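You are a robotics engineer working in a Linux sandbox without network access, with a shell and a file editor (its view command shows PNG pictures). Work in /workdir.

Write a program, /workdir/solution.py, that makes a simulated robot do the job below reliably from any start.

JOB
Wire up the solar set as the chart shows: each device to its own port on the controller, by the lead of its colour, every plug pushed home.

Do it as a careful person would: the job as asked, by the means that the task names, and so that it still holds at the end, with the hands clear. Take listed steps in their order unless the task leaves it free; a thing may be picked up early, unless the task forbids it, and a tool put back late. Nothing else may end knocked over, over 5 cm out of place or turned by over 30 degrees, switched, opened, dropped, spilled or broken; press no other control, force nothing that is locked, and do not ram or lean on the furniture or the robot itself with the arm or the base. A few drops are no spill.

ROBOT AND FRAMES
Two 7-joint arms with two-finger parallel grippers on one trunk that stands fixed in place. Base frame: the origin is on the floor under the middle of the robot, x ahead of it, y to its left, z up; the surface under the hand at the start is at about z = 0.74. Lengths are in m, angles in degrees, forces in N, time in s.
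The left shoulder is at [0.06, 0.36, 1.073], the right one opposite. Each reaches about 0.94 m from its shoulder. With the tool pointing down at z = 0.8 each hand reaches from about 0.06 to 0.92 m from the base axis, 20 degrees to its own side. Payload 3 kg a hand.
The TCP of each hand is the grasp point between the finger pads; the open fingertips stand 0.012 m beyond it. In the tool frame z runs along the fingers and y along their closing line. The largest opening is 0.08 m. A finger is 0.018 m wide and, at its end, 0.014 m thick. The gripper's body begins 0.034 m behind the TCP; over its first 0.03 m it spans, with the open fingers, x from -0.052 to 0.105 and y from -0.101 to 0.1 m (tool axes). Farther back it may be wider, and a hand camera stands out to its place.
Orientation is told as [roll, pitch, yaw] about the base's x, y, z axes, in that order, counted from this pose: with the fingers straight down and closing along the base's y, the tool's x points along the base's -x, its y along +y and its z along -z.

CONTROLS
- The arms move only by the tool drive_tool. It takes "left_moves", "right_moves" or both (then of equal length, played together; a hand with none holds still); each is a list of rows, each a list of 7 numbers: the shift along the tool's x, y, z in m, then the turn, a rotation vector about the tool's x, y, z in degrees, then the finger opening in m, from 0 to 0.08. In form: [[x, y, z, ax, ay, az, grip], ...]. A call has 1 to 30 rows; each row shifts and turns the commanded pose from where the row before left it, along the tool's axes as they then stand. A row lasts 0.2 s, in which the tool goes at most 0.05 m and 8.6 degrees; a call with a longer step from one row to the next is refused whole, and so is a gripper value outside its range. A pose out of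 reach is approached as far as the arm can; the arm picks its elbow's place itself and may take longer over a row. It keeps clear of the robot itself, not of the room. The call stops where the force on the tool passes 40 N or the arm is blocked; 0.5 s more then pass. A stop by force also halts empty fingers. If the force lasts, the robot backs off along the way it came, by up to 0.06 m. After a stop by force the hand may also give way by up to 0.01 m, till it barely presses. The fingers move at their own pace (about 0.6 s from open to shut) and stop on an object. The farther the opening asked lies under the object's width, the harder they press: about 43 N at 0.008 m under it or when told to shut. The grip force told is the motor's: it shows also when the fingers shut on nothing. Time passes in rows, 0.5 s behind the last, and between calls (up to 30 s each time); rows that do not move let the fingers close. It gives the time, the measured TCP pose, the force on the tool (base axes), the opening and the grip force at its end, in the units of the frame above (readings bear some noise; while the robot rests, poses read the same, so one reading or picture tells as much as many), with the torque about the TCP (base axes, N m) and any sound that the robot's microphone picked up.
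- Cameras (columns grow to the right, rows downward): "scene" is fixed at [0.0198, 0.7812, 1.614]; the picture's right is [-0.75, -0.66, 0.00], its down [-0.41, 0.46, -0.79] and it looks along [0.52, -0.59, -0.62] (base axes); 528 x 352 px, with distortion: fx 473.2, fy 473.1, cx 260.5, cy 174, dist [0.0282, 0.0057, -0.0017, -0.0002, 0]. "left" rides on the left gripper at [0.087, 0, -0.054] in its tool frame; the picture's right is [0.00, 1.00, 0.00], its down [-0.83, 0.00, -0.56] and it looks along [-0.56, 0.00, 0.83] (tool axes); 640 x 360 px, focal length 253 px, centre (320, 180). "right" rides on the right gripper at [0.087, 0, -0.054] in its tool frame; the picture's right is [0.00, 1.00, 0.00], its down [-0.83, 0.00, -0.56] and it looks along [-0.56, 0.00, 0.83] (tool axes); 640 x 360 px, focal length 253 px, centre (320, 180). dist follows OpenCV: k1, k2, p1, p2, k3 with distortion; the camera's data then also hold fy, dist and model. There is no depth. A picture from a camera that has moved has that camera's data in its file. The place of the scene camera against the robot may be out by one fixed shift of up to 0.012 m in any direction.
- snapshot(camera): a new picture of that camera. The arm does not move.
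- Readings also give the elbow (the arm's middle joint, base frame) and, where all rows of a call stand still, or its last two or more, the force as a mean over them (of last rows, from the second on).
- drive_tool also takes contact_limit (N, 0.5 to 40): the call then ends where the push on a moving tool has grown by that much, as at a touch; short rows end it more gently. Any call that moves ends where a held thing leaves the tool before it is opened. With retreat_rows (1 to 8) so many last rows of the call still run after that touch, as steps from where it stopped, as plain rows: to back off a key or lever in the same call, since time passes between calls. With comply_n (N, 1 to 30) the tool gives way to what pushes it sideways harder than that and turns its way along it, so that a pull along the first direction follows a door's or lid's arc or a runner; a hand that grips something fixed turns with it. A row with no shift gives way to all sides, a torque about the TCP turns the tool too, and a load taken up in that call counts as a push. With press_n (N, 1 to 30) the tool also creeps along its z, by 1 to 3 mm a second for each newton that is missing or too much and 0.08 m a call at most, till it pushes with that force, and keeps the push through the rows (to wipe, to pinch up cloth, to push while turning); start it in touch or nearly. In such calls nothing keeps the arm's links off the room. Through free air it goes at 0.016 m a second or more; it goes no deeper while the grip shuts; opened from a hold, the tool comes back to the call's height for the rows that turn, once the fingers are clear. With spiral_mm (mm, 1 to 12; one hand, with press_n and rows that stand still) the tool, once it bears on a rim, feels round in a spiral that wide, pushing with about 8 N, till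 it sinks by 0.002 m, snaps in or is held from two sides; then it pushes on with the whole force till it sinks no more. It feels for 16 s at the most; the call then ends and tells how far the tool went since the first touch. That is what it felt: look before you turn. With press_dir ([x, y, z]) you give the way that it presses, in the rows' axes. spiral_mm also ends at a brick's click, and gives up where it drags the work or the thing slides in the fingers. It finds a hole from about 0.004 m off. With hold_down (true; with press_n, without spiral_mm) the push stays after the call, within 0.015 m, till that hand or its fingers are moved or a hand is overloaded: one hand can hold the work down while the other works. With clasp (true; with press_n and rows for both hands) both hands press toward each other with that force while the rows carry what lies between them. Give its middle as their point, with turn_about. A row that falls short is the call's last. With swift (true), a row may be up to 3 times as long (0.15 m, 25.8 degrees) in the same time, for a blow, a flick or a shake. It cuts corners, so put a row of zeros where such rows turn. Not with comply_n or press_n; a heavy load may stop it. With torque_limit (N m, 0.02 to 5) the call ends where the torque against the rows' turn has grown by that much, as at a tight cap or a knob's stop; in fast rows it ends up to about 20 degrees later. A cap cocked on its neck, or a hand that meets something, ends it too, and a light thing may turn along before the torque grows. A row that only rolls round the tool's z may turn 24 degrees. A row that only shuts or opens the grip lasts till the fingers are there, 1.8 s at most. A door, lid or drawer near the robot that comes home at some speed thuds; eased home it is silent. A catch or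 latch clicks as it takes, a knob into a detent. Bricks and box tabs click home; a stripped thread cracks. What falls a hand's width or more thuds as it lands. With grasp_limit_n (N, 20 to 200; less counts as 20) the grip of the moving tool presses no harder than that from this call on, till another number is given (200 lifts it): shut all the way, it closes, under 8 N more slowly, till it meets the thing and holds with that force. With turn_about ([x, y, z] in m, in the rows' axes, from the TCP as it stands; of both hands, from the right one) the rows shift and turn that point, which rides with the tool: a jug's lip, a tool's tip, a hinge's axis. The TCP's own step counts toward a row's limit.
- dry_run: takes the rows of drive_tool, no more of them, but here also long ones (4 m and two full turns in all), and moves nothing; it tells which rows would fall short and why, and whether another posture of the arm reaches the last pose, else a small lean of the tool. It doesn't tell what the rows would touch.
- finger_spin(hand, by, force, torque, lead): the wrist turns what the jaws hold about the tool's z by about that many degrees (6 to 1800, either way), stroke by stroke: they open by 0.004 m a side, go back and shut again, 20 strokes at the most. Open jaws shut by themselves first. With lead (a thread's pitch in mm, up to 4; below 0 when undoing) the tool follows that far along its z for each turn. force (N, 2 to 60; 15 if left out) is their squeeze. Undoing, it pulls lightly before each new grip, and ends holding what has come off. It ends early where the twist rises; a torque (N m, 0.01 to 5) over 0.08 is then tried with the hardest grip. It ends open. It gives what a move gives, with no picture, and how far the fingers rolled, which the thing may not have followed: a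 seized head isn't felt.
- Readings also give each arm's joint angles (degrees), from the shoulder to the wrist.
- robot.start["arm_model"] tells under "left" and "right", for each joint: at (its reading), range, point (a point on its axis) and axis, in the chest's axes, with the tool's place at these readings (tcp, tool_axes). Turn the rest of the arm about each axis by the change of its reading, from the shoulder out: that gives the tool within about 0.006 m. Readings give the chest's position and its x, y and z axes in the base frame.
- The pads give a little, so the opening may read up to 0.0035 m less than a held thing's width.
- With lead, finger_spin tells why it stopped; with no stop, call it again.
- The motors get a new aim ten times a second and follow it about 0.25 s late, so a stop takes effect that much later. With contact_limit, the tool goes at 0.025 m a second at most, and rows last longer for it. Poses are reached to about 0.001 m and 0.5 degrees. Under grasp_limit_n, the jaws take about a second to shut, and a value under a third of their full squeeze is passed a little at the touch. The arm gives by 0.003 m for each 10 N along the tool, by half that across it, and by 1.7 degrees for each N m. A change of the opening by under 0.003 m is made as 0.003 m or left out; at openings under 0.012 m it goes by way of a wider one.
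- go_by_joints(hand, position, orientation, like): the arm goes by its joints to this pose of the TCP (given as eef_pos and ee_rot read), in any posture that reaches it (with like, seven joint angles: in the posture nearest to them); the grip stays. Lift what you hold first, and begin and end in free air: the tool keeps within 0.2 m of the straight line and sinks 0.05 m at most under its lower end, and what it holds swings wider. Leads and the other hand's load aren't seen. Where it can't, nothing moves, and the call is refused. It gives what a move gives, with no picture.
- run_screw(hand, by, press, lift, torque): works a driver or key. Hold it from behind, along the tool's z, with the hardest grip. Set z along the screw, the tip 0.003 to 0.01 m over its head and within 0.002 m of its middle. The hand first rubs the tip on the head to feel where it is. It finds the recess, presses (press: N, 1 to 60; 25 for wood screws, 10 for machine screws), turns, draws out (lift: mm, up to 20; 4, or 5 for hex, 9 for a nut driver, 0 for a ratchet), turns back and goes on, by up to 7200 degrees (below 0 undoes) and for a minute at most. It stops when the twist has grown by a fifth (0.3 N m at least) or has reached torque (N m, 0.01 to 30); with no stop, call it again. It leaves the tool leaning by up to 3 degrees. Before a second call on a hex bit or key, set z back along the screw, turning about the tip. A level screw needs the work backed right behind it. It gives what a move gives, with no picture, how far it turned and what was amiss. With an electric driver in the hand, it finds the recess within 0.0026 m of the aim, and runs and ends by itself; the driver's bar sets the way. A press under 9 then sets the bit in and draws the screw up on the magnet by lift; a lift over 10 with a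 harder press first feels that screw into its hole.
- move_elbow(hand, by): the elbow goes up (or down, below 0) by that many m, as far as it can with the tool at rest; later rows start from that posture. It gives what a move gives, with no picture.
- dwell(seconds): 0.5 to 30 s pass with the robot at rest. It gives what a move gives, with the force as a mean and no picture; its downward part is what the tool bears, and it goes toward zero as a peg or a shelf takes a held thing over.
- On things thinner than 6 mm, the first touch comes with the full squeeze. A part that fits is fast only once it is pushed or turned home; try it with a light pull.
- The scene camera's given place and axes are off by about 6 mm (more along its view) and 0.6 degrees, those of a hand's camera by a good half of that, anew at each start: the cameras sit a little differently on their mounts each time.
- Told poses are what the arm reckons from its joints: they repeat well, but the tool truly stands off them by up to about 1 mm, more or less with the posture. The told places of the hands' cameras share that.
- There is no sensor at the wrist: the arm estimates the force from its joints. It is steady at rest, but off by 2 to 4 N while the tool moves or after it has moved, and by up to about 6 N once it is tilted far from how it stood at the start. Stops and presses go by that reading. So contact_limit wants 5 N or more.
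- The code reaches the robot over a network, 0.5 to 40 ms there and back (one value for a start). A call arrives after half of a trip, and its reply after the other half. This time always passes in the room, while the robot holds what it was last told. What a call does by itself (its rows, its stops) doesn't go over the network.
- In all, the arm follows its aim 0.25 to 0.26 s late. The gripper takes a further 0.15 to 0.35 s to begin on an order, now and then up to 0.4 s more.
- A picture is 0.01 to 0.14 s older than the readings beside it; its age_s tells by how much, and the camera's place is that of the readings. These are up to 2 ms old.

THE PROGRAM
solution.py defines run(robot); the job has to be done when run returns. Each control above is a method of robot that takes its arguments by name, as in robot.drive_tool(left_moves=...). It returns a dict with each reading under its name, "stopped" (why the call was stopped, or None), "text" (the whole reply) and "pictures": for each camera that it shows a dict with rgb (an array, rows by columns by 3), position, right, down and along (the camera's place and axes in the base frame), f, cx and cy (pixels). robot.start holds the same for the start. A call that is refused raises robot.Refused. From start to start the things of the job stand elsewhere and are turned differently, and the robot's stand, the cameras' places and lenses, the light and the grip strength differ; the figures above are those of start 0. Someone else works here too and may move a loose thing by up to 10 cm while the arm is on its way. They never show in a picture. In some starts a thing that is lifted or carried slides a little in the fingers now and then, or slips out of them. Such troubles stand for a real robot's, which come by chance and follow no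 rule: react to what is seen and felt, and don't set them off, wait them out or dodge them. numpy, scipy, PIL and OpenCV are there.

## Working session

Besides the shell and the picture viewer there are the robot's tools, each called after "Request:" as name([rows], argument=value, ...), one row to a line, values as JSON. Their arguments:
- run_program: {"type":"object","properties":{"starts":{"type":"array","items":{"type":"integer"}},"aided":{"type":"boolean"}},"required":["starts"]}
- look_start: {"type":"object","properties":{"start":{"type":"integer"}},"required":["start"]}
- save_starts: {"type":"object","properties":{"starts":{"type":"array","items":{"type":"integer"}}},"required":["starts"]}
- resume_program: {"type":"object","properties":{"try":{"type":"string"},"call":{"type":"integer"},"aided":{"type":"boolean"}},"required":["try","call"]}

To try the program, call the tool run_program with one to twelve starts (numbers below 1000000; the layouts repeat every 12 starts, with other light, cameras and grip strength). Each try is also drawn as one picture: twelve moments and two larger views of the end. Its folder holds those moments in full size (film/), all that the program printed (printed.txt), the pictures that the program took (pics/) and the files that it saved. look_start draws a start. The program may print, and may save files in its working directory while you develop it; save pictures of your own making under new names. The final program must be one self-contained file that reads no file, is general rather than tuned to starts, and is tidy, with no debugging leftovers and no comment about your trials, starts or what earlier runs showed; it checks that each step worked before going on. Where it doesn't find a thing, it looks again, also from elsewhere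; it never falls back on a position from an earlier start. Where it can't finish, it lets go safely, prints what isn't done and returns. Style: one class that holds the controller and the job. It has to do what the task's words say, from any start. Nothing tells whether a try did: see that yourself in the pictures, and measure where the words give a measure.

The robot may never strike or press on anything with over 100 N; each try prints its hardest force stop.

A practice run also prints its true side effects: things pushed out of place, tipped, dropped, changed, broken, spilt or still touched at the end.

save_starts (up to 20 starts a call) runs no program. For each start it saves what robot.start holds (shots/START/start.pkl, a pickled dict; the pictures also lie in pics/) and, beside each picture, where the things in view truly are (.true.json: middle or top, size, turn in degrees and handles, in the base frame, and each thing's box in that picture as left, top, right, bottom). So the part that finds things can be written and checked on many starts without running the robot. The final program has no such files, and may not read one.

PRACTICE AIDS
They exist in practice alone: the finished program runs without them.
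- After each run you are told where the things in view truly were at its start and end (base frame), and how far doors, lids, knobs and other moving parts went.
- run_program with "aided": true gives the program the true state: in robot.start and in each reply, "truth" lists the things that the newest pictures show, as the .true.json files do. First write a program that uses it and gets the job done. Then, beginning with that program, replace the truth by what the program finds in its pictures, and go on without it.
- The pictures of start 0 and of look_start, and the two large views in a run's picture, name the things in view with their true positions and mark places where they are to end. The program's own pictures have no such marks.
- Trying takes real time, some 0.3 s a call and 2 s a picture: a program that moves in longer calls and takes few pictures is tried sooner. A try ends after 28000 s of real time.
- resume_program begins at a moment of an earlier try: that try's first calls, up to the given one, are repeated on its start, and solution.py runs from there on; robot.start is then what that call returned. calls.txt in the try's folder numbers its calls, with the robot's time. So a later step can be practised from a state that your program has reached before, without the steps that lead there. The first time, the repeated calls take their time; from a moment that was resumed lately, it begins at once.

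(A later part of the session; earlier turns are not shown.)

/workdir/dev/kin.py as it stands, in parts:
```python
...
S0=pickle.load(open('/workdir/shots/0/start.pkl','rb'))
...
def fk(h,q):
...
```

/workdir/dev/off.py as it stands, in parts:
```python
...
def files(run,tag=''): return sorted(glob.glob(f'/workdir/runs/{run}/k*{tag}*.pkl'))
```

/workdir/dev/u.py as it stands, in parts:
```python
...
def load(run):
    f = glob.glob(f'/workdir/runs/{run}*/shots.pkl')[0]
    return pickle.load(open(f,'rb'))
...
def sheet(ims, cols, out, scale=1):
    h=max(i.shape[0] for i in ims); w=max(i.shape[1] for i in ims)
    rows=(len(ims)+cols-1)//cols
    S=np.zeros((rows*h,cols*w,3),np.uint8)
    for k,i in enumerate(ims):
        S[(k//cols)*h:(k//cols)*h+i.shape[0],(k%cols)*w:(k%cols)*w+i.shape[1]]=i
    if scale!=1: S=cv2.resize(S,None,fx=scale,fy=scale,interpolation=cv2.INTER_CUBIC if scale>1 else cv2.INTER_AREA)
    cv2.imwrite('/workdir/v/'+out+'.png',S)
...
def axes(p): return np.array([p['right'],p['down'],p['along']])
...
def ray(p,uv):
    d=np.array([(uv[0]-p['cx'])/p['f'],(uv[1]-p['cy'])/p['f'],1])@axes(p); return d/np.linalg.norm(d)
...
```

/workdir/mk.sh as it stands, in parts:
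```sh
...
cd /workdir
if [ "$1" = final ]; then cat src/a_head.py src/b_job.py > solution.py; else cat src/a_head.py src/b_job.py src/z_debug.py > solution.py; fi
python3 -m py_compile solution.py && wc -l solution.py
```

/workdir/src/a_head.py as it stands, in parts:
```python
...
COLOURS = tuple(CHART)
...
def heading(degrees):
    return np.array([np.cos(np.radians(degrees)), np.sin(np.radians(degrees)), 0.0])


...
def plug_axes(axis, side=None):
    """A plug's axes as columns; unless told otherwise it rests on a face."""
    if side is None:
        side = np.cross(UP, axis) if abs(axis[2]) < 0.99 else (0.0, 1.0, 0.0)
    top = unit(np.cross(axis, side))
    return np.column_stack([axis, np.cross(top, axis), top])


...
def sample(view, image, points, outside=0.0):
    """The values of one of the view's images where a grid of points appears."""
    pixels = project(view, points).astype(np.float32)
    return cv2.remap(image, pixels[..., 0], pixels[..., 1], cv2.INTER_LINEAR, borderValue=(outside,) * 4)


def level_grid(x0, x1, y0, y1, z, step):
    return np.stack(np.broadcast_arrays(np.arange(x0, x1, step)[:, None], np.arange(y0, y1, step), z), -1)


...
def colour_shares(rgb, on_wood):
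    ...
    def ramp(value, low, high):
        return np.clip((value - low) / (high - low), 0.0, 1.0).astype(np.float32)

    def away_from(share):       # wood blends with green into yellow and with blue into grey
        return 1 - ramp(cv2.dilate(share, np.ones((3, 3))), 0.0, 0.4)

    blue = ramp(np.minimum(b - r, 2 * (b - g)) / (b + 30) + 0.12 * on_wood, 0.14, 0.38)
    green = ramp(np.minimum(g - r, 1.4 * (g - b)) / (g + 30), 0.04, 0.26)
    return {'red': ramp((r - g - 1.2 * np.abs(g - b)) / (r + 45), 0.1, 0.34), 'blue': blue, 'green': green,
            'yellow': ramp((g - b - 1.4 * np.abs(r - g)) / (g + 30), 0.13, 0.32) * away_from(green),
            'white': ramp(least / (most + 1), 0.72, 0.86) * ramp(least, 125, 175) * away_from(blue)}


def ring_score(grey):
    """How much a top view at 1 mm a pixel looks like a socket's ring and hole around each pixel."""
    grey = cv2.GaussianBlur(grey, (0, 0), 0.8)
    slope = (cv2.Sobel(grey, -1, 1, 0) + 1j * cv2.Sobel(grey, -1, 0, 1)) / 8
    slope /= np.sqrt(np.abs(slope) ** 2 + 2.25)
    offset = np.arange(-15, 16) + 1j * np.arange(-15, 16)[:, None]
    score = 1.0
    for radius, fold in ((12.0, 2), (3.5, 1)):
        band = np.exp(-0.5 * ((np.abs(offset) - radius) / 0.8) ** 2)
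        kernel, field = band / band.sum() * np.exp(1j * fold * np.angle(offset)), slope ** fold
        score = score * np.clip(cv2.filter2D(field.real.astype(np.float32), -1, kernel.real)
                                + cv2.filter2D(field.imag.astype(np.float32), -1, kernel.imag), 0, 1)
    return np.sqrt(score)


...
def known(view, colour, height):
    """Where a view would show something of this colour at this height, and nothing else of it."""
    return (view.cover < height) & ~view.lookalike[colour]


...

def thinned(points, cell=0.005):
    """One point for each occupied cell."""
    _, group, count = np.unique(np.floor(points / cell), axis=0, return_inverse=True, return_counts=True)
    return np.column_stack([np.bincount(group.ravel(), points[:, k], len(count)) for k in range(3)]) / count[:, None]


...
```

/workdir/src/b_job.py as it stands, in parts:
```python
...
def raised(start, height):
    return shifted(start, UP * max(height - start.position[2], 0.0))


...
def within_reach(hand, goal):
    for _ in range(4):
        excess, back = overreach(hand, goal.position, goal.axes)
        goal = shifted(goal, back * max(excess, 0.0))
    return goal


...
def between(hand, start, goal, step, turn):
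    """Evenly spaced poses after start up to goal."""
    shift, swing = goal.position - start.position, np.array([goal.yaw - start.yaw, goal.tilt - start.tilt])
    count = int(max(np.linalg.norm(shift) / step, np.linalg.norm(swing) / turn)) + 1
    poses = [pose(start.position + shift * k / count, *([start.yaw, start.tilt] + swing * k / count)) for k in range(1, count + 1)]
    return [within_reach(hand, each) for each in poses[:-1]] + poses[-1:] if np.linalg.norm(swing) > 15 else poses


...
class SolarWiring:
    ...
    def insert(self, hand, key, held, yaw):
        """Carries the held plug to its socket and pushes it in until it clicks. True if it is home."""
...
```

```bash
cd /workdir/runs; for r in 008_start0 008_start2 008_start8 008_start10; do echo $r; grep -E "STOP [a-zA-Z]" $r/log.txt | grep -v -E "STOP None|it sank|contact_limit" | cut -c1-170 | awk '{k=substr($0,index($0,"]")+1,70); if(!(k in s)) print; s[k]=1}' | head -6; grep "move failed" $r/log.txt | sed 's/, /,/g' | cut -c1-200 | head -7; done; grep -h "dry:" 008_start*/log.txt | sed 's/.*(row [0-9]*: //; s/[;(].*//' | sort | uniq -c | sort -rn | head
```

```text
008_start0
[558 965s]     drive_tool {} STOP stopped in row 13 (right hand): the force on the tool passed its limit at 52 N (the readin []
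[601 1081s]     drive_tool {} STOP stopped in row 9 (right hand): the arm was blocked (forearm on something outside); the com []
[635 1124s]     drive_tool {} STOP stopped in row 14 (right hand): the arm was blocked (forearm on something outside); the co []
[776 1322s]     drive_tool {} STOP stopped in row 15 (right hand): the arm was blocked (forearm on something outside); the co []
[840 1416s]     drive_tool {} STOP stopped in row 17 (right hand): the arm was blocked; the commanded pose is now the measure []
[875 1468s]     drive_tool {} STOP stopped in row 18 (right hand): the arm was blocked; the commanded pose is now the measure []
[364 651s]    move failed right off [0.2,-0.2,8.0] 0 0 goal [ 0.5692 -0.1815  0.7591] -70 F [0.0,-1.0,0.1] q [28.0,40.0,-20.9,115.1,68.9,64.7,27.7]
[558 965s]    move failed right off [22.8,-128.9,58.4] -32 -36 goal [0.6646 0.0579 0.831 ] -5 F [3.1,-3.2,-3.0] q [163.0,-53.4,-123.2,91.8,-59.0,64.8,94.5]
[560 970s]    move failed right off [2.2,-1.6,4.6] 0 0 goal [ 0.6792 -0.167   0.7643] -85 F [0.3,-1.5,1.6] q [135.4,-76.6,-120.3,101.7,-31.4,37.0,99.7]
[594 1053s]    move failed right off [1.8,-2.6,-15.3] 0 -1 goal [0.6709 0.0569 0.8463] 0 F [1.2,1.2,-2.6] q [162.3,-83.0,-105.7,98.5,-129.8,70.8,93.6]
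[600 1078s]    move failed right off [1.8,-0.1,-15.3] 0 -1 goal [0.6704 0.0569 0.8362] 0 F [1.5,2.2,-1.7] q [162.7,-85.3,-105.0,97.4,-130.7,72.0,92.3]
[601 1081s]    move failed right off [-1.1,152.4,88.2] -54 25 goal [ 0.6726 -0.1668  0.8125] 81 F [0.7,0.6,-1.9] q [144.8,-80.0,-98.6,106.9,-106.9,58.2,52.8]
[602 1083s]    move failed right off [-1.9,129.6,100.4] -44 21 goal [ 0.6726 -0.1668  0.7845] 81 F [0.2,2.2,-2.5] q [142.0,-81.4,-99.2,106.8,-100.1,57.1,37.0]
008_start2
[385 632s]    move failed left off [3.1,-2.0,-12.6] -1 0 goal [0.7581 0.2173 0.8333] 15 F [-2.5,0.6,-0.4] q [137.9,-73.5,-114.3,105.3,-134.7,58.6,100.6]
[470 782s]    move failed left off [1.2,0.6,-12.9] 0 -1 goal [ 0.6132 -0.0411  0.8348] 0 F [-1.4,0.0,0.8] q [158.5,-78.2,-107.8,110.8,-130.7,72.5,101.9]
[476 794s]    move failed left off [1.7,0.6,-13.2] 0 -1 goal [ 0.6132 -0.0411  0.8347] 0 F [-1.8,-0.6,-0.1] q [158.7,-78.1,-107.8,110.4,-129.7,72.7,101.6]
[482 806s]    move failed left off [1.4,0.2,-12.1] -1 -1 goal [ 0.6131 -0.0411  0.8347] 0 F [-2.8,2.2,0.3] q [158.4,-77.9,-107.9,110.7,-130.0,71.8,101.7]
008_start8
[295 509s]     drive_tool {} STOP stopped in row 17 (right hand): the arm was blocked (forearm on something outside); the co []
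[295 509s]    move failed right off [0.1,0.1,73.7] 0 0 goal [ 0.5416 -0.2709  0.8096] 255 F [-1.9,-0.2,-1.0] q [-86.0,79.6,81.1,139.2,-76.1,49.9,-208.6]
[457 790s]    move failed left off [51.1,122.3,-5.1] 0 -8 goal [ 0.574  -0.1188  0.9908] 0 F [-0.8,-0.9,0.5] q [163.5,-75.5,-90.0,75.1,-61.8,101.7,61.2]
[457 790s]    move failed right off [-59.5,114.3,4.2] 0 8 goal [ 0.6929 -0.4688  0.9817] 0 F [-0.7,1.4,-0.1] q [-44.3,27.5,51.4,103.5,-19.8,76.3,14.6]
[458 790s]    move failed left off [1.2,1.5,-44.8] 0 0 goal [0.6251 0.0035 1.0399] 0 F [-0.2,-1.3,0.6] q [163.7,-74.8,-89.8,74.3,-61.2,102.4,60.8]
[552 960s]    move failed right off [0.5,-0.1,10.8] 0 0 goal [ 0.6834 -0.3802  0.7578] -97 F [0.1,0.8,0.2] q [-2.3,46.4,-10.9,100.2,65.6,61.4,38.5]
[633 1114s]    move failed right off [0.1,0.3,10.3] 0 0 goal [ 0.6834 -0.3802  0.7578] -96 F [-1.9,1.4,1.6] q [-4.8,46.1,-7.8,100.2,62.9,59.8,39.2]
[663 1161s]    move failed left off [44.8,114.0,-5.2] 0 -8 goal [ 0.574  -0.1188  0.9908] 0 F [-0.3,-0.3,1.2] q [163.7,-73.7,-91.9,76.4,-60.0,99.5,61.7]
008_start10
[178 334s]     drive_tool {} STOP stopped in row 10 (right hand): the arm was blocked; the commanded pose is now the measure []
[297 586s]     drive_tool {} STOP stopped in row 20 (right hand): the arm was blocked (forearm on something outside); the co []
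[328 639s]     drive_tool {'press_n': 25, 'spiral_mm': 5} STOP stopped in row 8 (right hand): the arm was blocked (forearm on something outside); the com ['the right tool
[348 688s]     drive_tool {} STOP stopped in row 16 (right hand): the arm was blocked; the commanded pose is now the measure []
[430 847s]     drive_tool {} STOP stopped in row 12 (right hand): the arm was blocked (forearm on something outside); the co []
[486 958s]     drive_tool {} STOP stopped in row 2 (right hand): the arm was blocked; the commanded pose is now the measured []
[149 263s]    move failed right off [0.9,-0.4,-16.4] 0 -1 goal [ 0.8088 -0.4859  0.8249] 25 F [-0.5,-1.8,0.6] q [-25.9,52.4,21.0,89.9,64.6,13.1,-102.8]
[155 278s]    move failed right off [1.7,-0.0,-13.7] 0 -1 goal [ 0.8088 -0.4859  0.8248] 25 F [-0.1,-1.0,-0.7] q [-25.7,52.1,20.8,90.0,62.8,13.0,-100.9]
[161 296s]    move failed right off [0.8,0.3,-14.3] -1 0 goal [ 0.8088 -0.4859  0.8245] 25 F [0.4,-1.3,0.7] q [-27.0,52.5,22.7,90.4,62.4,11.4,-101.4]
[178 334s]    move failed right off [1.0,1.6,87.2] 0 0 goal [ 0.6879 -0.4322  0.8051] 205 F [-0.3,-0.2,0.6] q [-34.0,37.5,12.2,110.1,-94.8,-26.2,-129.1]
[297 586s]    move failed right off [-0.4,-0.4,36.9] 1 0 goal [ 0.6748 -0.23    0.8402] 90 F [-0.1,-1.3,1.7] q [-62.1,76.3,72.5,110.6,-30.5,43.0,-77.0]
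[335 650s]    move failed left off [14.1,29.6,-0.7] 0 -2 goal [ 0.5735 -0.0705  0.9907] 0 F [-0.5,-1.0,0.4] q [163.7,-71.0,-92.2,84.0,-61.6,93.7,68.0]
[335 650s]    move failed right off [-1.5,-0.5,-0.4] 0 0 goal [ 0.6924 -0.4205  0.9815] 0 F [-1.2,-0.5,0.8] q [-35.1,44.6,44.5,75.7,-26.8,95.9,9.9]
     90 joint 1 at its end 
      9 joint 5, 6 at its end 
      7 joint 2, 7 at its end 
      1 joint 1, 7 at its end 
```

```bash
cd /workdir/dev; python3 - <<'E'
from kin import *
for C,q in (((0.674,-0.03),[163.0,-53.4,-123.2,91.8,-59.0,64.8,94.5]),((0.674,-0.03),[144.8,-80.0,-98.6,106.9,-106.9,58.2,52.8]),((0.669,-0.172),[-86.0,79.6,81.1,139.2,-76.1,49.9,-208.6]),((0.669,-0.127),[-62.1,76.3,72.5,110.6,-30.5,43.0,-77.0]),((0.669,-0.127),[-59, 73, 66, 113, -33, 34, -71]),((0.669,-0.127),[-47, 70, 53, 98, -39, 4, -33]),((0.669,-0.127),[-58, 54, 39, 116, -72, -5, -172])):
    x,R,P,A=fk('right',q);o=np.array([*C,0.74])
    print('tcp',(x[0]-o).round(2),'elbow',(P[0,3]-o).round(2),'wrist',(P[0,4]-o).round(2),'j7',(P[0,6]-o).round(2))
E
grep -n -B1 -A1 go_by ../runs/008_start8/calls.txt | cut -c1-150 | head -12; python3 - <<'E'
import sys; sys.path.insert(0,'/workdir/dev')
from u import *
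ims=[cv2.imread(f'/workdir/shots/{s}/pics/000_scene.png') for s in (4,8,10)]
fs=sorted(glob.glob('/workdir/runs/008_start10/film/*'));print(len(fs),fs[:3],fs[-3:])
ims+=[cv2.resize(cv2.imread(f),(528,352)) for f in (fs[6],fs[-2],fs[-1])]
sheet(ims,3,'a')
E
```

```text
tcp [ 0.01 -0.04  0.15] elbow [-0.33 -0.35  0.49] wrist [-0.06 -0.09  0.36] j7 [ 0.   -0.03  0.25]
tcp [-0.    0.02  0.16] elbow [-0.31 -0.44  0.38] wrist [-0.11 -0.11  0.31] j7 [-0.05 -0.01  0.25]
tcp [-0.13 -0.1   0.14] elbow [-0.51 -0.49  0.38] wrist [-0.21 -0.25  0.29] j7 [-0.14 -0.15  0.23]
tcp [ 0.01 -0.1   0.14] elbow [-0.39 -0.47  0.38] wrist [-0.08 -0.27  0.26] j7 [ 0.01 -0.18  0.2 ]
tcp [ 0.   -0.1   0.09] elbow [-0.38 -0.46  0.39] wrist [-0.09 -0.26  0.22] j7 [-0.   -0.17  0.16]
tcp [ 0.14 -0.19  0.1 ] elbow [-0.35 -0.42  0.39] wrist [-0.04 -0.28  0.18] j7 [ 0.08 -0.24  0.17]
tcp [ 0.02 -0.31  0.07] elbow [-0.41 -0.45  0.47] wrist [-0.15 -0.41  0.17] j7 [-0.04 -0.34  0.14]
458-458 790.3 s drive_tool
459:459 796.2 s go_by_joints
460-460 797.4 s drive_tool
461:461 800.0 s go_by_joints
462-462 803.9 s drive_tool
--
664-664 1161.8 s drive_tool
665:665 1167.8 s go_by_joints
666-666 1168.9 s drive_tool
667:667 1171.5 s go_by_joints
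668-668 1175.4 s drive_tool
12 ['/workdir/runs/008_start10/film/00_0s.png', '/workdir/runs/008_start10/film/01_41s.png', '/workdir/runs/008_start10/film/02_87s.png'] ['/workdir/runs/008_start10/film/09_966s.png', '/workdir/runs/008_start10/film/10_1137s.png', '/workdir/runs/008_start10/film/11_1276s.png']
```

View /workdir/v/a.png

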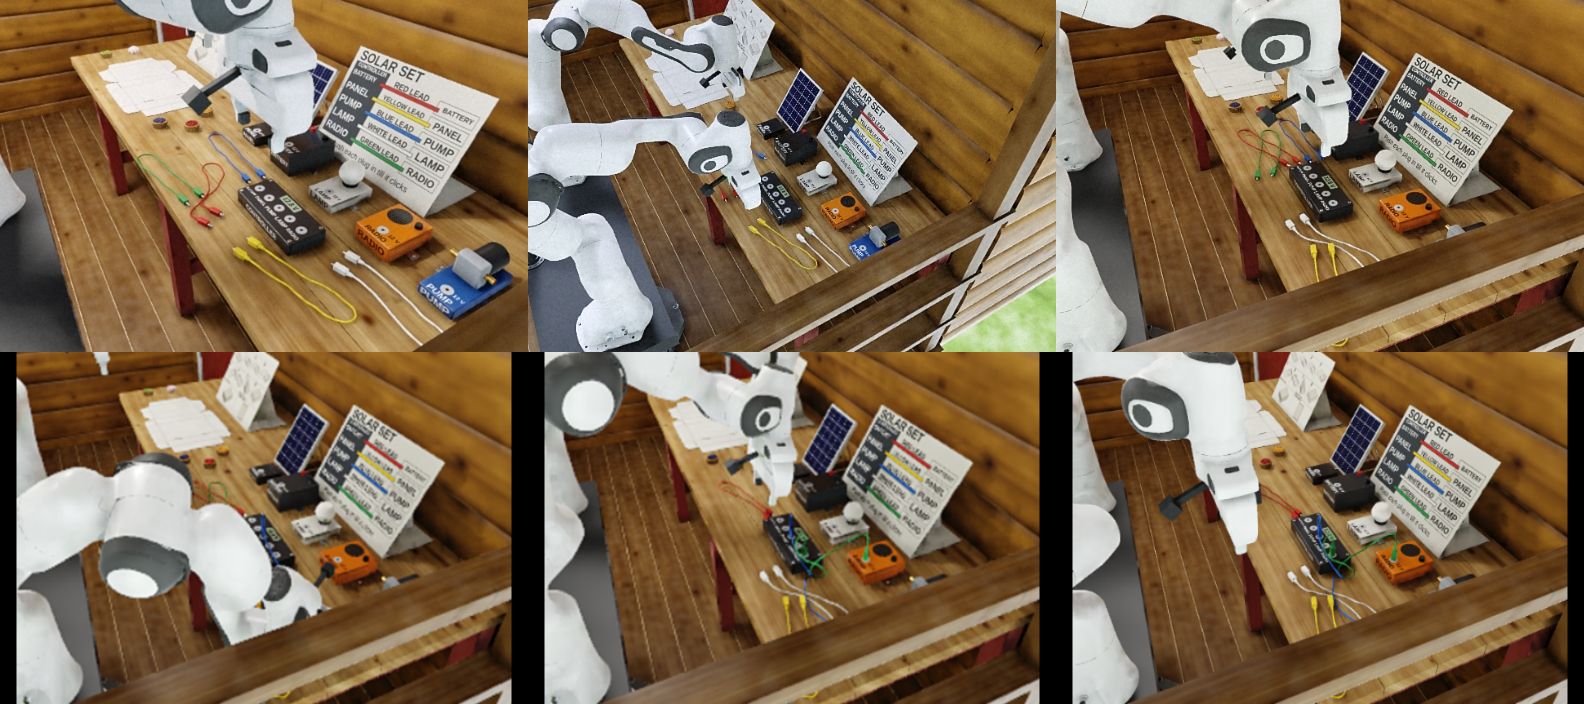

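```bash
cd /workdir/dev; python3 - <<'E'
from u import *
for s,Cy,pts in ((8,-0.172,[(157,350),(457,198)]),(10,-0.127,[(84,350),(527,205)]),(4,-0.03,[(462,350),(527,312)])):
    p=pickle.load(open(f'/workdir/shots/{s}/start.pkl','rb'))['pictures']['scene']
    o=np.array(p['position']);print(s,o,o[1]-Cy)
    for uv in pts:
        d=ray(p,uv);print('   ',[(z,round((o+d*(z-o[2])/d[2])[1]-Cy,3),round((o+d*(z-o[2])/d[2])[0],2)) for z in (0.95,1.0,1.05,1.1,1.15)])
E
```

```text
8 [ 0.1619 -1.1994  2.1127] -1.0274
    [(0.95, np.float64(-0.486), np.float64(0.17)), (1.0, np.float64(-0.51), np.float64(0.17)), (1.05, np.float64(-0.533), np.float64(0.17)), (1.1, np.float64(-0.556), np.float64(0.17)), (1.15, np.float64(-0.579), np.float64(0.17))]
    [(0.95, np.float64(-0.497), np.float64(1.19)), (1.0, np.float64(-0.52), np.float64(1.14)), (1.05, np.float64(-0.543), np.float64(1.1)), (1.1, np.float64(-0.566), np.float64(1.05)), (1.15, np.float64(-0.588), np.float64(1.01))]
10 [ 0.2238 -1.0993  1.5891] -0.9722999999999999
    [(0.95, np.float64(-0.474), np.float64(0.15)), (1.0, np.float64(-0.513), np.float64(0.16)), (1.05, np.float64(-0.552), np.float64(0.16)), (1.1, np.float64(-0.591), np.float64(0.17)), (1.15, np.float64(-0.63), np.float64(0.17))]
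    [(0.95, np.float64(-0.496), np.float64(1.05)), (1.0, np.float64(-0.533), np.float64(0.99)), (1.05, np.float64(-0.571), np.float64(0.92)), (1.1, np.float64(-0.608), np.float64(0.86)), (1.15, np.float64(-0.645), np.float64(0.79))]
4 [ 0.1889 -0.6821  1.3915] -0.6521
    [(0.95, np.float64(-0.516), np.float64(0.53)), (1.0, np.float64(-0.531), np.float64(0.5)), (1.05, np.float64(-0.547), np.float64(0.46)), (1.1, np.float64(-0.562), np.float64(0.42)), (1.15, np.float64(-0.578), np.float64(0.38))]
    [(0.95, np.float64(-0.522), np.float64(0.65)), (1.0, np.float64(-0.537), np.float64(0.6)), (1.05, np.float64(-0.551), np.float64(0.54)), (1.1, np.float64(-0.566), np.float64(0.49)), (1.15, np.float64(-0.581), np.float64(0.44))]
```

```bash
cd /workdir/dev; cat > k3.py <<'E'
from off import *
import kin
from kin import fk,Rot,S0
def follow(h,q,poses,W,gain,mid=None):
    rng=np.array(S0['arm_model'][h]['range']);q=np.array([q],float)
    for g in poses:
        for k in range(3):
            x,Q,P,A=fk(h,q)
            e=np.hstack([g.position-x,0.3*Rot.from_matrix(g.axes@Q.transpose(0,2,1)).as_rotvec()])
            J=np.concatenate([np.cross(A,x[:,None]-P),0.3*A],2).transpose(0,2,1)
            Ji=(W[:,None]*J.transpose(0,2,1))@np.linalg.inv((J*W)@J.transpose(0,2,1)+1e-5*np.eye(6))
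            z=np.radians(np.clip(rng[:,0]+25-q,0,None)-np.clip(q-rng[:,1]+25,0,None))*gain if mid is None else np.radians(mid-q)*gain
            dq=np.einsum('nij,nj->ni',Ji,e-np.einsum('nij,nj->ni',J,z))+z
            q=np.clip(q+np.degrees(dq),rng[:,0],rng[:,1])
    return q[0]
cases=[]
for run in ('008_start2','008_start10','008_start0','008_start8'):
    fs=files(run);D=[pickle.load(open(f,'rb')) for f in fs]
    for a,b,fa,fb in zip(D,D[1:],fs,fs[1:]):
        if 'held' in fa and 'held' in fb and a['views'][0]['tool'].tilt<0<b['views'][0]['tool'].tilt:
            h=a['hand'];A=a['views'][0]['tool'];B=b['views'][0]['tool']
            goals=[raised(A,0.9),within_reach(h,raised(B,0.9)),B]
            poses=[e for s,g in zip([A]+goals,goals) for e in between(h,s,g,0.03,8)]
            cases.append((h,np.array(a['readings'][h+'_joint angles']),poses,np.array(b['readings'][h+'_joint angles'])))
print(len(cases))
for name,W,g,mid in (('plain',np.ones(7),0,None),('lim',np.ones(7),0.03,None),('lim2',np.ones(7),0.2,None),('mid',np.ones(7),0.002,np.array([0,0,0,90,0,73,-45.])),('w1',np.array([.5,.5,.5,1,1,1,1.]),0,None),('w2',np.array([2,2,2,1,1,1,1.]),0,None)):
    err=[np.abs(follow(h,q,p,W,g,mid)-t).max() for h,q,p,t in cases]
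    print(name,np.round(err).astype(int).tolist())
E
python3 k3.py
```

```text
39
plain [1, 0, 1, 3, 10, 1, 1, 1, 1, 15, 1, 28, 25, 1, 0, 1, 0, 0, 0, 2, 3, 0, 1, 1, 1, 15, 9, 8, 0, 2, 2, 2, 10, 8, 7, 1, 51, 26, 6]
lim [5, 1, 3, 3, 9, 1, 1, 1, 0, 14, 1, 25, 25, 1, 0, 1, 0, 0, 0, 2, 3, 0, 1, 1, 1, 13, 5, 6, 1, 1, 2, 2, 9, 7, 6, 1, 49, 27, 4]
lim2 [26, 7, 14, 3, 5, 1, 0, 1, 5, 7, 2, 9, 24, 1, 0, 1, 0, 0, 0, 2, 3, 0, 1, 1, 1, 2, 5, 1, 5, 2, 2, 2, 5, 0, 2, 1, 41, 35, 6]
mid [8, 4, 4, 4, 4, 9, 8, 9, 2, 11, 4, 25, 15, 1, 5, 8, 8, 4, 5, 3, 3, 9, 5, 4, 4, 14, 7, 7, 1, 22, 9, 8, 1, 7, 6, 1, 48, 13, 5]
w1 [87, 16, 9, 59, 1, 33, 25, 28, 1, 0, 0, 47, 53, 26, 0, 24, 23, 10, 9, 10, 55, 53, 23, 20, 21, 5, 4, 2, 11, 39, 34, 52, 18, 23, 23, 24, 66, 71, 25]
w2 [37, 26, 14, 35, 26, 26, 20, 21, 3, 24, 0, 9, 11, 37, 0, 21, 17, 4, 6, 12, 31, 18, 22, 30, 23, 18, 14, 16, 12, 67, 23, 30, 2, 13, 20, 20, 28, 35, 26]
```

```bash
cd /workdir/dev; cat > h2.py <<'E'
from off import *
ims=[]
seen={}
for run in ('008_start2','008_start10','008_start0','008_start8'):
    for f in files(run,'held'):
        d=pickle.load(open(f,'rb'));c=d['colour'];t=d['views'][0]['tool'].tilt>20
        k=(run,c,t,d['hand'])
        if k in seen or c in('red',) and not t or (c=='green' and not t): continue
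        seen[k]=1
        im=cv2.imdecode(d['views'][0]['rgb'],1)
        crop=np.ascontiguousarray(im[::-1,::-1,::-1][90:260,250:390]);cv2.putText(crop,run[9:]+':'+f[-13:-9]+d['hand'][0],(2,165),0,0.4,(0,255,255),1);ims.append((c,crop))
ims=[i for c,i in sorted(ims,key=lambda x:x[0])]
print(len(ims));sheet(ims[:40],10,'a',1.3)
E
python3 h2.py
```

```text
37
```

View /workdir/v/a.png

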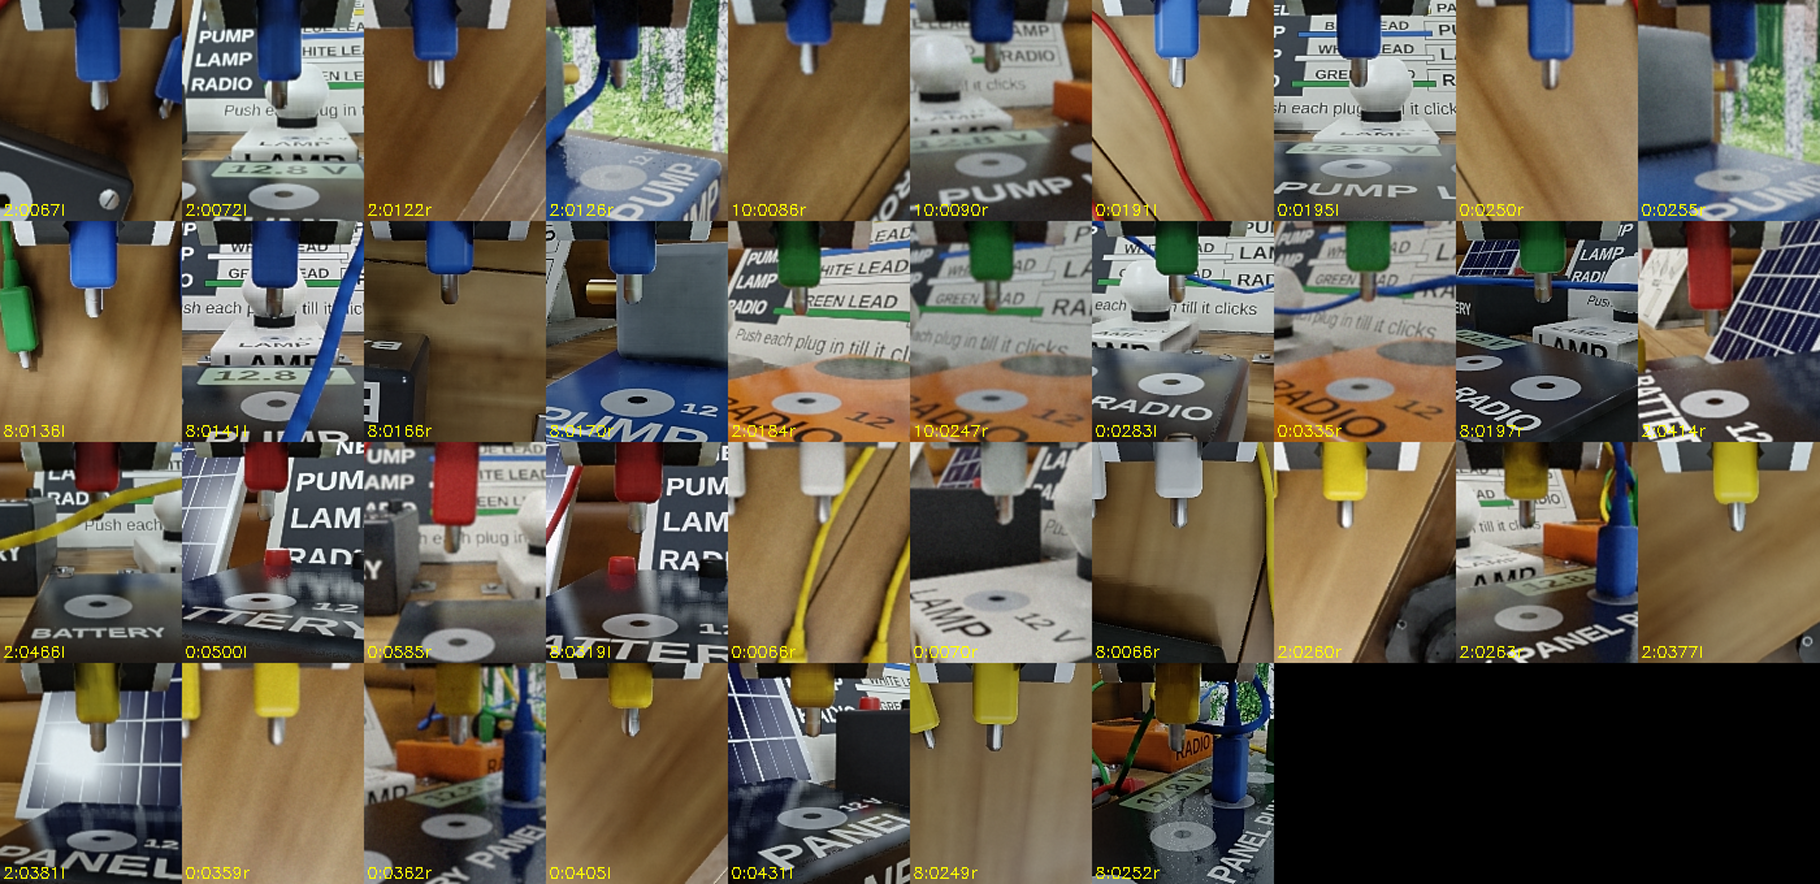

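```bash
cd /workdir/dev; python3 - <<'E'
from off import *
for run in ('008_start2','008_start10','008_start0','008_start8'):
    out=[];prev=None
    for f in files(run):
        d=pickle.load(open(f,'rb'))
        if 'held' not in f: prev=None; continue
        t=d['views'][0]['tool'];held=d['held'];A=plug_axes(held.axis,(0,1,0))
        c=[x for x in d['truth'] or [] if x['name']==d['colour']+' plug']
        if not c: continue
        x=min(c,key=lambda x:np.linalg.norm(np.array(x['centre'])-t.position))
        e=((np.array(x['centre'])-t.position)@t.axes-held.centre)@A*1000
        ax=t.axes@held.axis; want=np.degrees(np.arccos(abs(ax[2])))
        out.append(('|' if prev is None else '')+f"{d['colour'][0]}{e[0]:.0f},{e[2]:.0f},{x.get('tilt',0)-want:.0f}");prev=1
    print(run,' '.join(out))
E
```

```text
008_start2 |b3,0,-1 b-0,0,-0 |b2,0,0 |b-3,0,0 b-4,2,1 |b-3,0,-1 b-3,1,-0 |g2,1,0 g0,1,1 |g1,-0,0 |g1,-0,0 g2,-0,-0 |y-3,-0,0 y-2,-1,1 |y-1,0,0 y-1,-0,1 |y-1,0,0 y-0,-0,1 |y5,-2,9 |y1,-0,0 y-1,-0,1 y-1,-0,4 |r8,-0,0 r3,-1,1 |r0,-1,1 |r-2,-0,0 r-2,-0,1 r-1,-0,0 r-1,0,1 |r-3,-0,-1 r-4,-0,-0
008_start10 |b-1,-0,0 b-2,-0,1 |b-2,0,0 |b-1,-2,-3 b-2,-3,3 b-1,-4,4 b-1,-3,5 |b1,-4,9 b2,-4,10 b-0,-5,13 b1,-5,13 |g-1,-0,1 g-2,-1,2 |g1,-0,0 |g-1,-1,-3 |g-2,-1,0 g-2,-2,1
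008_start0 |w1,-1,0 w1,-1,1 |w-0,2,-8 w-2,2,6 |w-2,-2,-6 w-2,-2,6 |b-1,-0,0 b-1,-0,1 b0,-1,2 |b-3,-1,0 |b4,-1,0 b3,-0,5 |g-2,-1,0 g-1,-1,3 |g4,-2,0 |g0,-2,-3 g-2,-2,2 |y1,-0,0 y2,-0,1 |y0,-1,0 |y1,-2,-1 y1,-2,3 |r2,-1,0 |r1,-1,0 r1,-1,2 |w-2,-1,-1 w-3,-1,1 |r-7,-6,-38 |r8,5,1 r-2,5,4 r-3,10,19 r-10,18,72 |w-1,-1,-3 |w-4,-2,-1 |w-4,-2,0 |w-3,-1,-1 |w-1,-1,-3 |w-3,-1,-1 |w1,-2,-3 |w-3,-2,-1 w-2,-2,1
008_start8 |w-2,-0,0 |w-2,-1,0 |w-2,-1,0 |b-0,-1,0 b-0,-0,1 |b-2,1,0 b-2,0,1 |g1,0,0 g0,-0,2 |g0,0,0 g-0,0,1 |y0,1,0 y-2,0,2 |y-3,-2,-8 y-3,-2,7 |r3,-0,0 r-0,-0,1 |w-2,0,0 |w-2,-0,0 |w-3,-0,0 |y-2,1,1 y-3,1,2 |y0,0,-2 y-2,0,-0 |y-4,-1,2 y-2,-1,5 |w-2,-1,0 |w-2,-0,0 |w-0,-0,0 |w-3,-1,0 |w-3,0,0
```

```bash
cd /workdir/dev; cat > h3.py <<'E'
from off import *
# collect held samples
S=[]
for run in sorted(glob.glob('/workdir/runs/00[89]*')+glob.glob('/workdir/runs/01*')):
    for f in sorted(glob.glob(run+'/k*held.pkl')):
        d=pickle.load(open(f,'rb'));w=d['views'][0];t=w['tool'];held=d['held']
        c=[x for x in d['truth'] or [] if x['name']==d['colour']+' plug']
        if not c or not 0.0105<w['opening']<0.0155: continue
        x=min(c,key=lambda x:np.linalg.norm(np.array(x['centre'])-t.position))
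        loc=(np.array(x['centre'])-t.position)@t.axes
        # true axis angle in tool frame from tilt
        ax=t.axes@held.axis;prior=np.degrees(np.arctan2(held.axis[0],held.axis[2]))
        v=Record(**{**w,'rgb':cv2.imdecode(w['rgb'],1).astype(np.float32)})
        S.append(Record(name=run.split('_start')[1]+':'+f[-13:-9],view=v,held=held,loc=loc,colour=d['colour'],x=x,prior=prior,tilt=t.tilt,hand=d['hand']))
pickle.dump(S,open('held.pkl','wb'));print(len(S));print(S[0].x,S[1].x)
ims=[]
for s in S[::9][:14]:
    v=s.view;A=plug_axes(s.held.axis,(0,1,0))
    u,w=np.meshgrid(np.arange(-0.014,0.0141,0.0002),np.arange(-0.012,0.032,0.0002))
    P=s.loc*[1,0,1]+w[...,None]*A[:,0]+u[...,None]*np.array([0,1,0])+0.006*np.sign(A[0,2])*A[:,2]
    im=sample(v,v.rgb,v.tool.position+P@v.tool.axes.T)
    ims.append(np.clip(im[...,::-1]*1.3,0,255).astype(np.uint8))
sheet(ims,7,'a',1.7)
E
python3 h3.py
```

```text
120
{'name': 'white plug', 'centre': [0.645, -0.259, 0.797], 'size': [0.014, 0.014, 0.052], 'yaw': -140.0, 'tilt': 90, 'foot_top_z': [0.79, 0.804]} {'name': 'white plug', 'centre': [0.821, -0.034, 0.821], 'size': [0.014, 0.014, 0.052], 'yaw': 59.0, 'tilt': 1, 'foot_top_z': [0.795, 0.847]}
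```

View /workdir/v/a.png

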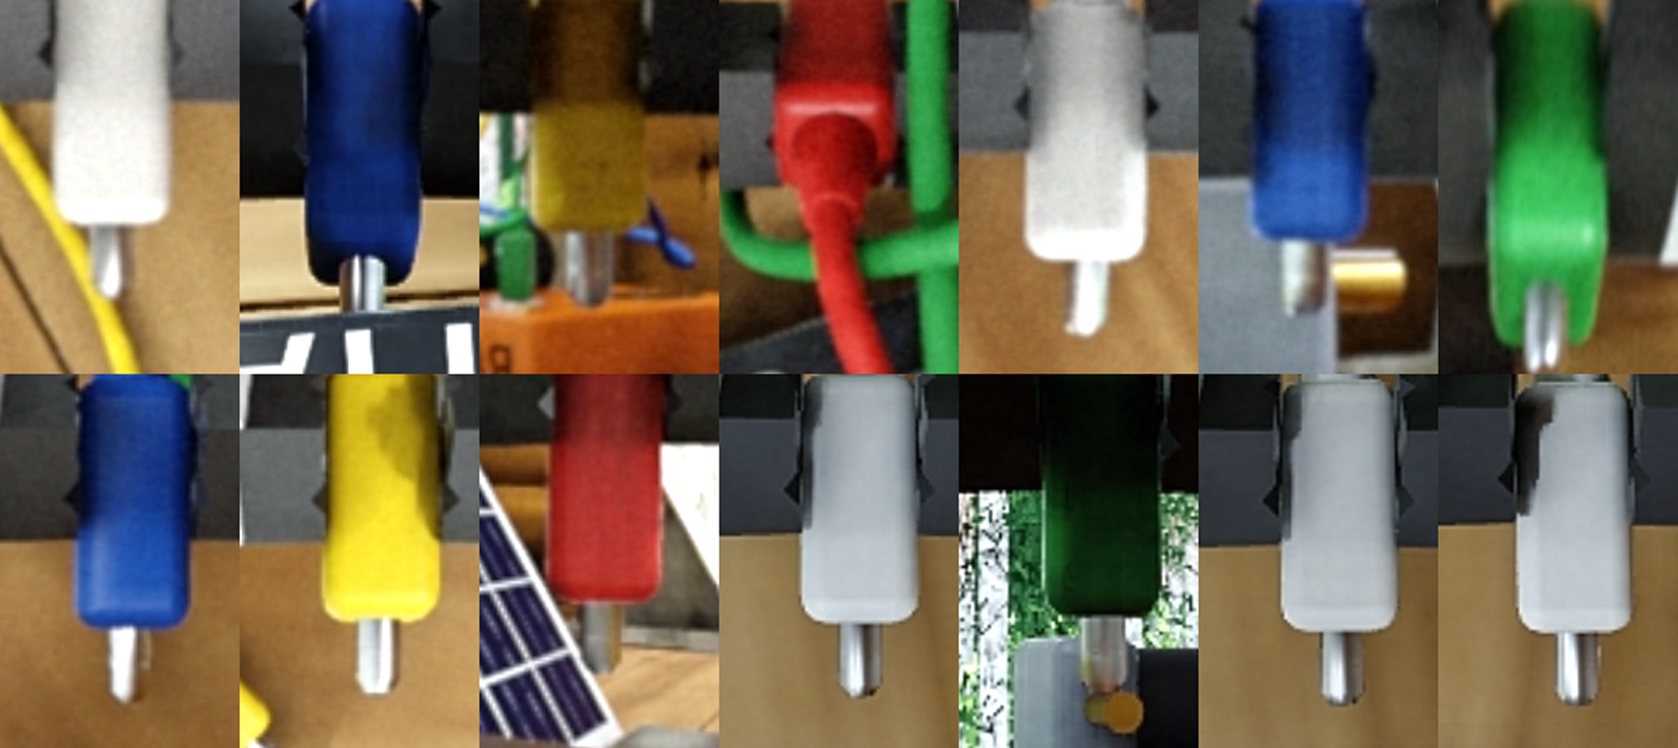

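```bash
cd /workdir; grep -E "CONNECT|held|press|=> blue" runs/008_start10/log.txt | sed -n '9,24p' | sed 's/, /,/g' | cut -c1-150; echo; grep -E "CONNECT|held|press" runs/008_start0/log.txt | sed -n '1,32p' | sed 's/, /,/g; s/fill.*//' | grep -A3 -E "CONNECT" | cut -c1-130 | grep -v "^--" | head -24; cd dev; python3 - <<'E'
from off import *
# survey accuracy vs truth
rows=[]
for run in ('008_start2','008_start10','008_start0','008_start8'):
    seen=set()
    for f in files(run,'survey'):
        d=pickle.load(open(f,'rb'))
        for c,ps in d['state']['plugs'].items():
            for p in ps:
                T=[x for x in d['truth'] or [] if x['name']==c+' plug']
                if not T: continue
                x=min(T,key=lambda x:np.linalg.norm(np.array(x['centre'])-p.centre));k=(c,tuple(np.round(np.array(x['centre'])*200)))
                e=(p.centre-x['centre'])*1000
                if k in seen or np.linalg.norm(e)>25: continue
                seen.add(k)
                tl=np.degrees(np.arcsin(abs(p.axes[2,0])))
                if x['centre'][2]>0.7485 or tl>1 or x['tilt']<87: rows.append(f"{run[9:]}:{f[-15:-11]}{c[0]} z{(x['centre'][2]-0.747)*1000:.0f}/{(p.centre[2]-d['state']['table']-0.007)*1000:.0f} t{90-x['tilt']}/{tl:.0f}")
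    print(run,len(seen))
print('; '.join(rows))
E
```

```text
[120 207s] => blue True
[130 226s] CONNECT ('blue','device') right [34,-274,7] style (-45,15,0.005,0.003) 0.036 gcost 7.1 cost 9.2 yaw 125->25
[141 241s]    held prior [5.4,0.0,12.4] fit [5.8,0.0,12.5] 44.7 true [4.0,0.3,10.8] fill 1.00 spill 0.11 tail 1.00 open 0.0133
[145 248s]    held prior [5.8,0.0,12.5] fit [4.9,0.0,12.5] 44.5 true [4.1,-0.6,9.3] fill 1.00 spill 0.13 tail 1.00 open 0.0133
[147 259s]     drive_tool {'press_n': 25,'spiral_mm': 5} STOP stopped in row 8 (right hand): it sank and bears again,or is held from two sides; the co
[148 261s]    press False tip [1.5,0.8,-4.4] 11.4s F [-8.1,1.8,29.5]
[151 264s]    held prior [4.9,0.0,12.5] fit [4.8,0.0,12.5] 44.4 true [3.9,-0.7,9.0] fill 1.00 spill 0.18 tail 1.00 open 0.0133
[153 275s]     drive_tool {'press_n': 25,'spiral_mm': 5} STOP stopped in row 8 (right hand): it sank and bears again,or is held from two sides; the co
[154 277s]    press False tip [0.1,1.1,-3.6] 11.5s F [-7.4,1.4,30.3]
[157 280s]    held prior [4.8,0.0,12.5] fit [4.5,0.0,12.6] 44.1 true [3.7,-0.1,9.4] fill 1.00 spill 0.18 tail 1.00 open 0.0133
[159 292s]     drive_tool {'press_n': 25,'spiral_mm': 5} STOP stopped in row 8 (right hand): it sank and bears again,or is held from two sides; the co
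[160 294s]    press False tip [0.2,1.0,-4.1] 13.2s F [-9.5,2.8,30.0]
[166 308s] => blue False
[176 326s] CONNECT ('blue','device') right [21,-298,7] style (-45,0,0.009,0.0055) 0.03 gcost 4.9 cost 6.2 yaw 205->25
[178 334s] => blue False
[189 356s] CONNECT ('blue','device') right [21,-298,7] style (-40,0,0.009,0.0055) 0.03 gcost 5.5 cost 7.2 yaw 206->25

[56 82s] CONNECT ('white','device') right [-30,-229,7] style (-45,0,0.009,0.0055) 0.03 gcost 2.1 cost 4.6 yaw -62->60
[66 94s]    held prior [9.0,0.0,13.7] fit [9.0,0.0,13.9] 44.5 true [9.5,0.3,12.4] 
[70 102s]    held prior [9.1,0.0,13.8] fit None None true [9.9,-0.4,12.6] 
[105 172s] CONNECT ('white','device') right [-142,-280,12] style (-45,0,0.009,0.003) 0.03 gcost 1.5 cost 4.6 yaw -17->60
[115 184s]    held prior [9.1,0.0,11.1] fit [10.6,0.0,11.2] 44.8 true [8.7,0.0,13.1] 
[119 191s]    held prior [10.7,0.0,11.2] fit None None true [8.8,-0.1,13.1] 
[134 219s] CONNECT ('white','device') right [-147,-274,7] style (-45,0,0.009,0.003) 0.03 gcost 4.2 cost 7.4 yaw 20->60
[144 231s]    held prior [9.1,0.0,11.6] fit [9.2,0.0,11.6] 44.9 true [6.9,-0.6,9.4] 
[148 237s]    held prior [9.2,0.0,11.6] fit None None true [6.8,0.1,9.3] 
[181 304s] CONNECT ('blue','port') left [9,299,7] style (-40,0,0.009,0.003) 0.03 gcost 1.4 cost 5.9 yaw 53->5
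[191 316s]    held prior [9.0,0.0,10.7] fit [9.0,0.0,10.9] 49.5 true [8.5,0.5,10.6] 
[195 323s]    held prior [9.1,0.0,10.8] fit [8.7,0.0,10.9] 49.0 true [8.3,0.5,10.4] 
[197 342s]    press False tip [1.8,1.4,-2.6] 17.3s F [8.4,-2.2,6.1]
[239 419s] CONNECT ('blue','device') right [10,221,7] style (-40,15,0.009,0.003) 0.036 gcost 3.2 cost 6.3 yaw 241->-40
[250 436s]    held prior [8.3,0.0,10.5] fit [9.8,0.0,10.5] 49.7 true [12.0,0.2,9.9] 
[255 448s]    held prior [9.9,0.0,10.4] fit [12.1,0.0,10.4] 48.9 true [12.6,-0.0,10.1] 
[257 468s]     drive_tool {'press_n': 25,'spiral_mm': 5} STOP stopped in row 8 (right hand): it sank and bears again,or is held fr
[269 488s] CONNECT ('green','port') left [-122,166,7] style (-45,0,0.009,0.0055) 0.03 gcost 3.2 cost 7.8 yaw 93->15
[279 501s]    held prior [9.7,0.0,13.5] fit [9.1,0.0,13.7] 44.7 true [7.4,-0.3,12.5] 
[283 508s]    held prior [9.2,0.0,13.6] fit [9.2,0.0,13.6] 44.2 true [8.6,0.7,12.2] 
[285 515s]     drive_tool {'press_n': 25,'spiral_mm': 5} STOP stopped in row 8 (left hand): it sank and bears again,or is held fro
[322 579s] CONNECT ('green','device') right [30,-297,7] style (-45,-15,0.009,0.003) 0.036 gcost 4.4 cost 7.7 yaw 63->45
[332 592s]    held prior [9.1,0.0,11.5] fit [11.4,0.0,11.6] 44.8 true [9.4,-0.2,9.4] 
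[335 597s]    held prior [11.4,0.0,11.5] fit [9.5,0.0,11.6] 44.6 true [9.9,-0.4,9.6] 
008_start2 24
008_start10 25
008_start0 52
008_start8 35
2:0139b z6/6 t26/24; 2:0275y z3/0 t13/0; 2:0331y z7/7 t29/30; 10:0073b z1/0 t5/0; 10:0128b z1/-0 t5/0; 10:0174b z4/0 t-9/0; 10:0231b z6/0 t13/0; 10:0259r z0/5 t0/7; 10:0310b z7/5 t-3/1; 10:0310g z2/0 t2/0; 10:0343b z6/5 t12/10; 10:0460b z6/0 t11/0; 10:0481b z5/0 t9/0; 0:0083w z1/0 t4/0; 0:0103w z3/5 t12/4; 0:0132w z2/0 t4/0; 0:0320r z5/14 t12/9; 0:0374y z2/0 t8/0; 0:0393r z10/6 t39/2; 0:0512r z10/7 t38/2; 0:0570r z23/24 t56/50; 0:0612r z36/36 t0/1; 8:0264y z2/0 t8/0; 8:0427y z5/5 t19/17; 8:0465y z3/0 t-1/0; 8:0498y z7/8 t18/16; 8:0757y z7/7 t18/17
```

```bash
cd /workdir; python3 - <<'E'
import re
s=open('src/a_head.py').read()
old=s[s.index("    def away_from(share)"):s.index("def ring_score")]
new='''    def away_from(share):       # wood blends with green into yellow and with blue into grey
        return 1 - ramp(cv2.dilate(share, np.ones((3, 3))), 0.0, 0.4)

    blueness = np.minimum(b - r, 2 * (b - g)) / (b + 30)
    green = ramp(np.minimum(g - r, 1.4 * (g - b)) / (g + 30), 0.04, 0.26)
    return {'red': ramp((r - g - 1.2 * np.abs(g - b)) / (r + 45), 0.1, 0.34), 'green': green,
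            'blue': ramp(blueness + 0.12 * on_wood, 0.17, 0.38),
            'yellow': ramp((g - b - 1.4 * np.abs(r - g)) / (g + 20), 0.13, 0.32) * away_from(green),
            'white': ramp(least / (most + 1), 0.72, 0.86) * ramp(least, 105, 155) * away_from(ramp(blueness, 0.18, 0.4))}


'''
s=s.replace(old,new)
s=s.replace("def thinned(points",'''def overlaps(views, area, table):
    """For each pair of colours (upper, lower), how much of the upper shows in gaps of the lower."""
    grid = level_grid(*area, table + 0.005, 0.001)
    ways = np.array([heading(angle)[:2] for angle in range(0, 360, 15)])
    spokes = np.round(ways[:, None] * np.array([7, 10, 13])[:, None]).astype(int)
    found = dict.fromkeys(itertools.permutations(COLOURS, 2), 0.0)
    for view in views:
        maps = {c: np.pad(sample(view, view.shares[c] * known(view, c, table + 0.005), grid), 13) for c in COLOURS}
        for upper, lower in found:
            cells = np.argwhere((maps[upper] > 0.6) & (maps[lower] < 0.3) & (cv2.dilate(maps[lower], np.ones((15, 15))) > 0.5))
            ends = cells[:, None, None] + spokes
            ahead = maps[lower][ends[..., 0], ends[..., 1]].min(2)
            behind = np.max([np.roll(ahead, turn, 1) for turn in range(10, 15)], 0)
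            found[upper, lower] += np.minimum(ahead, behind).max(1).sum() / len(views)
    return found


def thinned(points''')
open('src/a_head.py','w').write(s)
E
cd dev; cat p2.py | head -30
```

```text
from off import *
from u import load
ims=[]
for r in ['006_start20','007_start12','007_start13','007_start14','007_start18','007_start22','007_start23'][:int(sys.argv[1])]:
    S=load(r)[:-1];st=pickle.load(open('/workdir/shots/0/start.pkl','rb'));j=SolarWiring(Record(start=st));V=[]
    m,X=pickle.load(open('cal.pkl','rb'))[r];j.centre=X[:5].mean(0)+0.004
    for p in S:
        j.readings=p['read'];v=j.as_view(p['cam'],p);v.rings=find_rings(v,j.centre);V.append(v)
    t=time.time();j.mounts,pts=adjust_bundle(V,j.centre);print(r,j.name_sockets(pts,V),[rel(j,j.sockets[c,'device']) for c in COLOURS],round(time.time()-t,1))
    j.overview=lambda:V[:4];t=time.time();j.survey();print(' survey',round(time.time()-t,1),{c:len(p) for c,p in j.cables.items()})
    im,P=topmap(j)
    for c in COLOURS:
        t=time.time();pl=j.plan_connection(c)
        if pl:p=pl[0];print('  ',c,'connect',p.key[1],p.hand,p.way.style,round(p.way.cost,1),p.yaw,round(p.cost,1),'t',round(time.time()-t,1))
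        else:
            pl=j.plan_transfer(c)
            if pl:p=pl[0];print('  ',c,'transfer',p.hand,rel(j,p.plug.centre),p.way.style or p.way.length,rel(j,p.laid.centre),round(bearing(p.laid.axes[:,0])),round(p.cost,1),'t',round(time.time()-t,1))
            else:print('  ',c,'nothing')
        for q in j.plugs[c]:
            for x in trace_cable(j.views,q,j.table)[::2]:cv2.circle(im,P(x),0,(255,0,255),-1)
    ims.append(im)
sheet(ims,2,'a')
```

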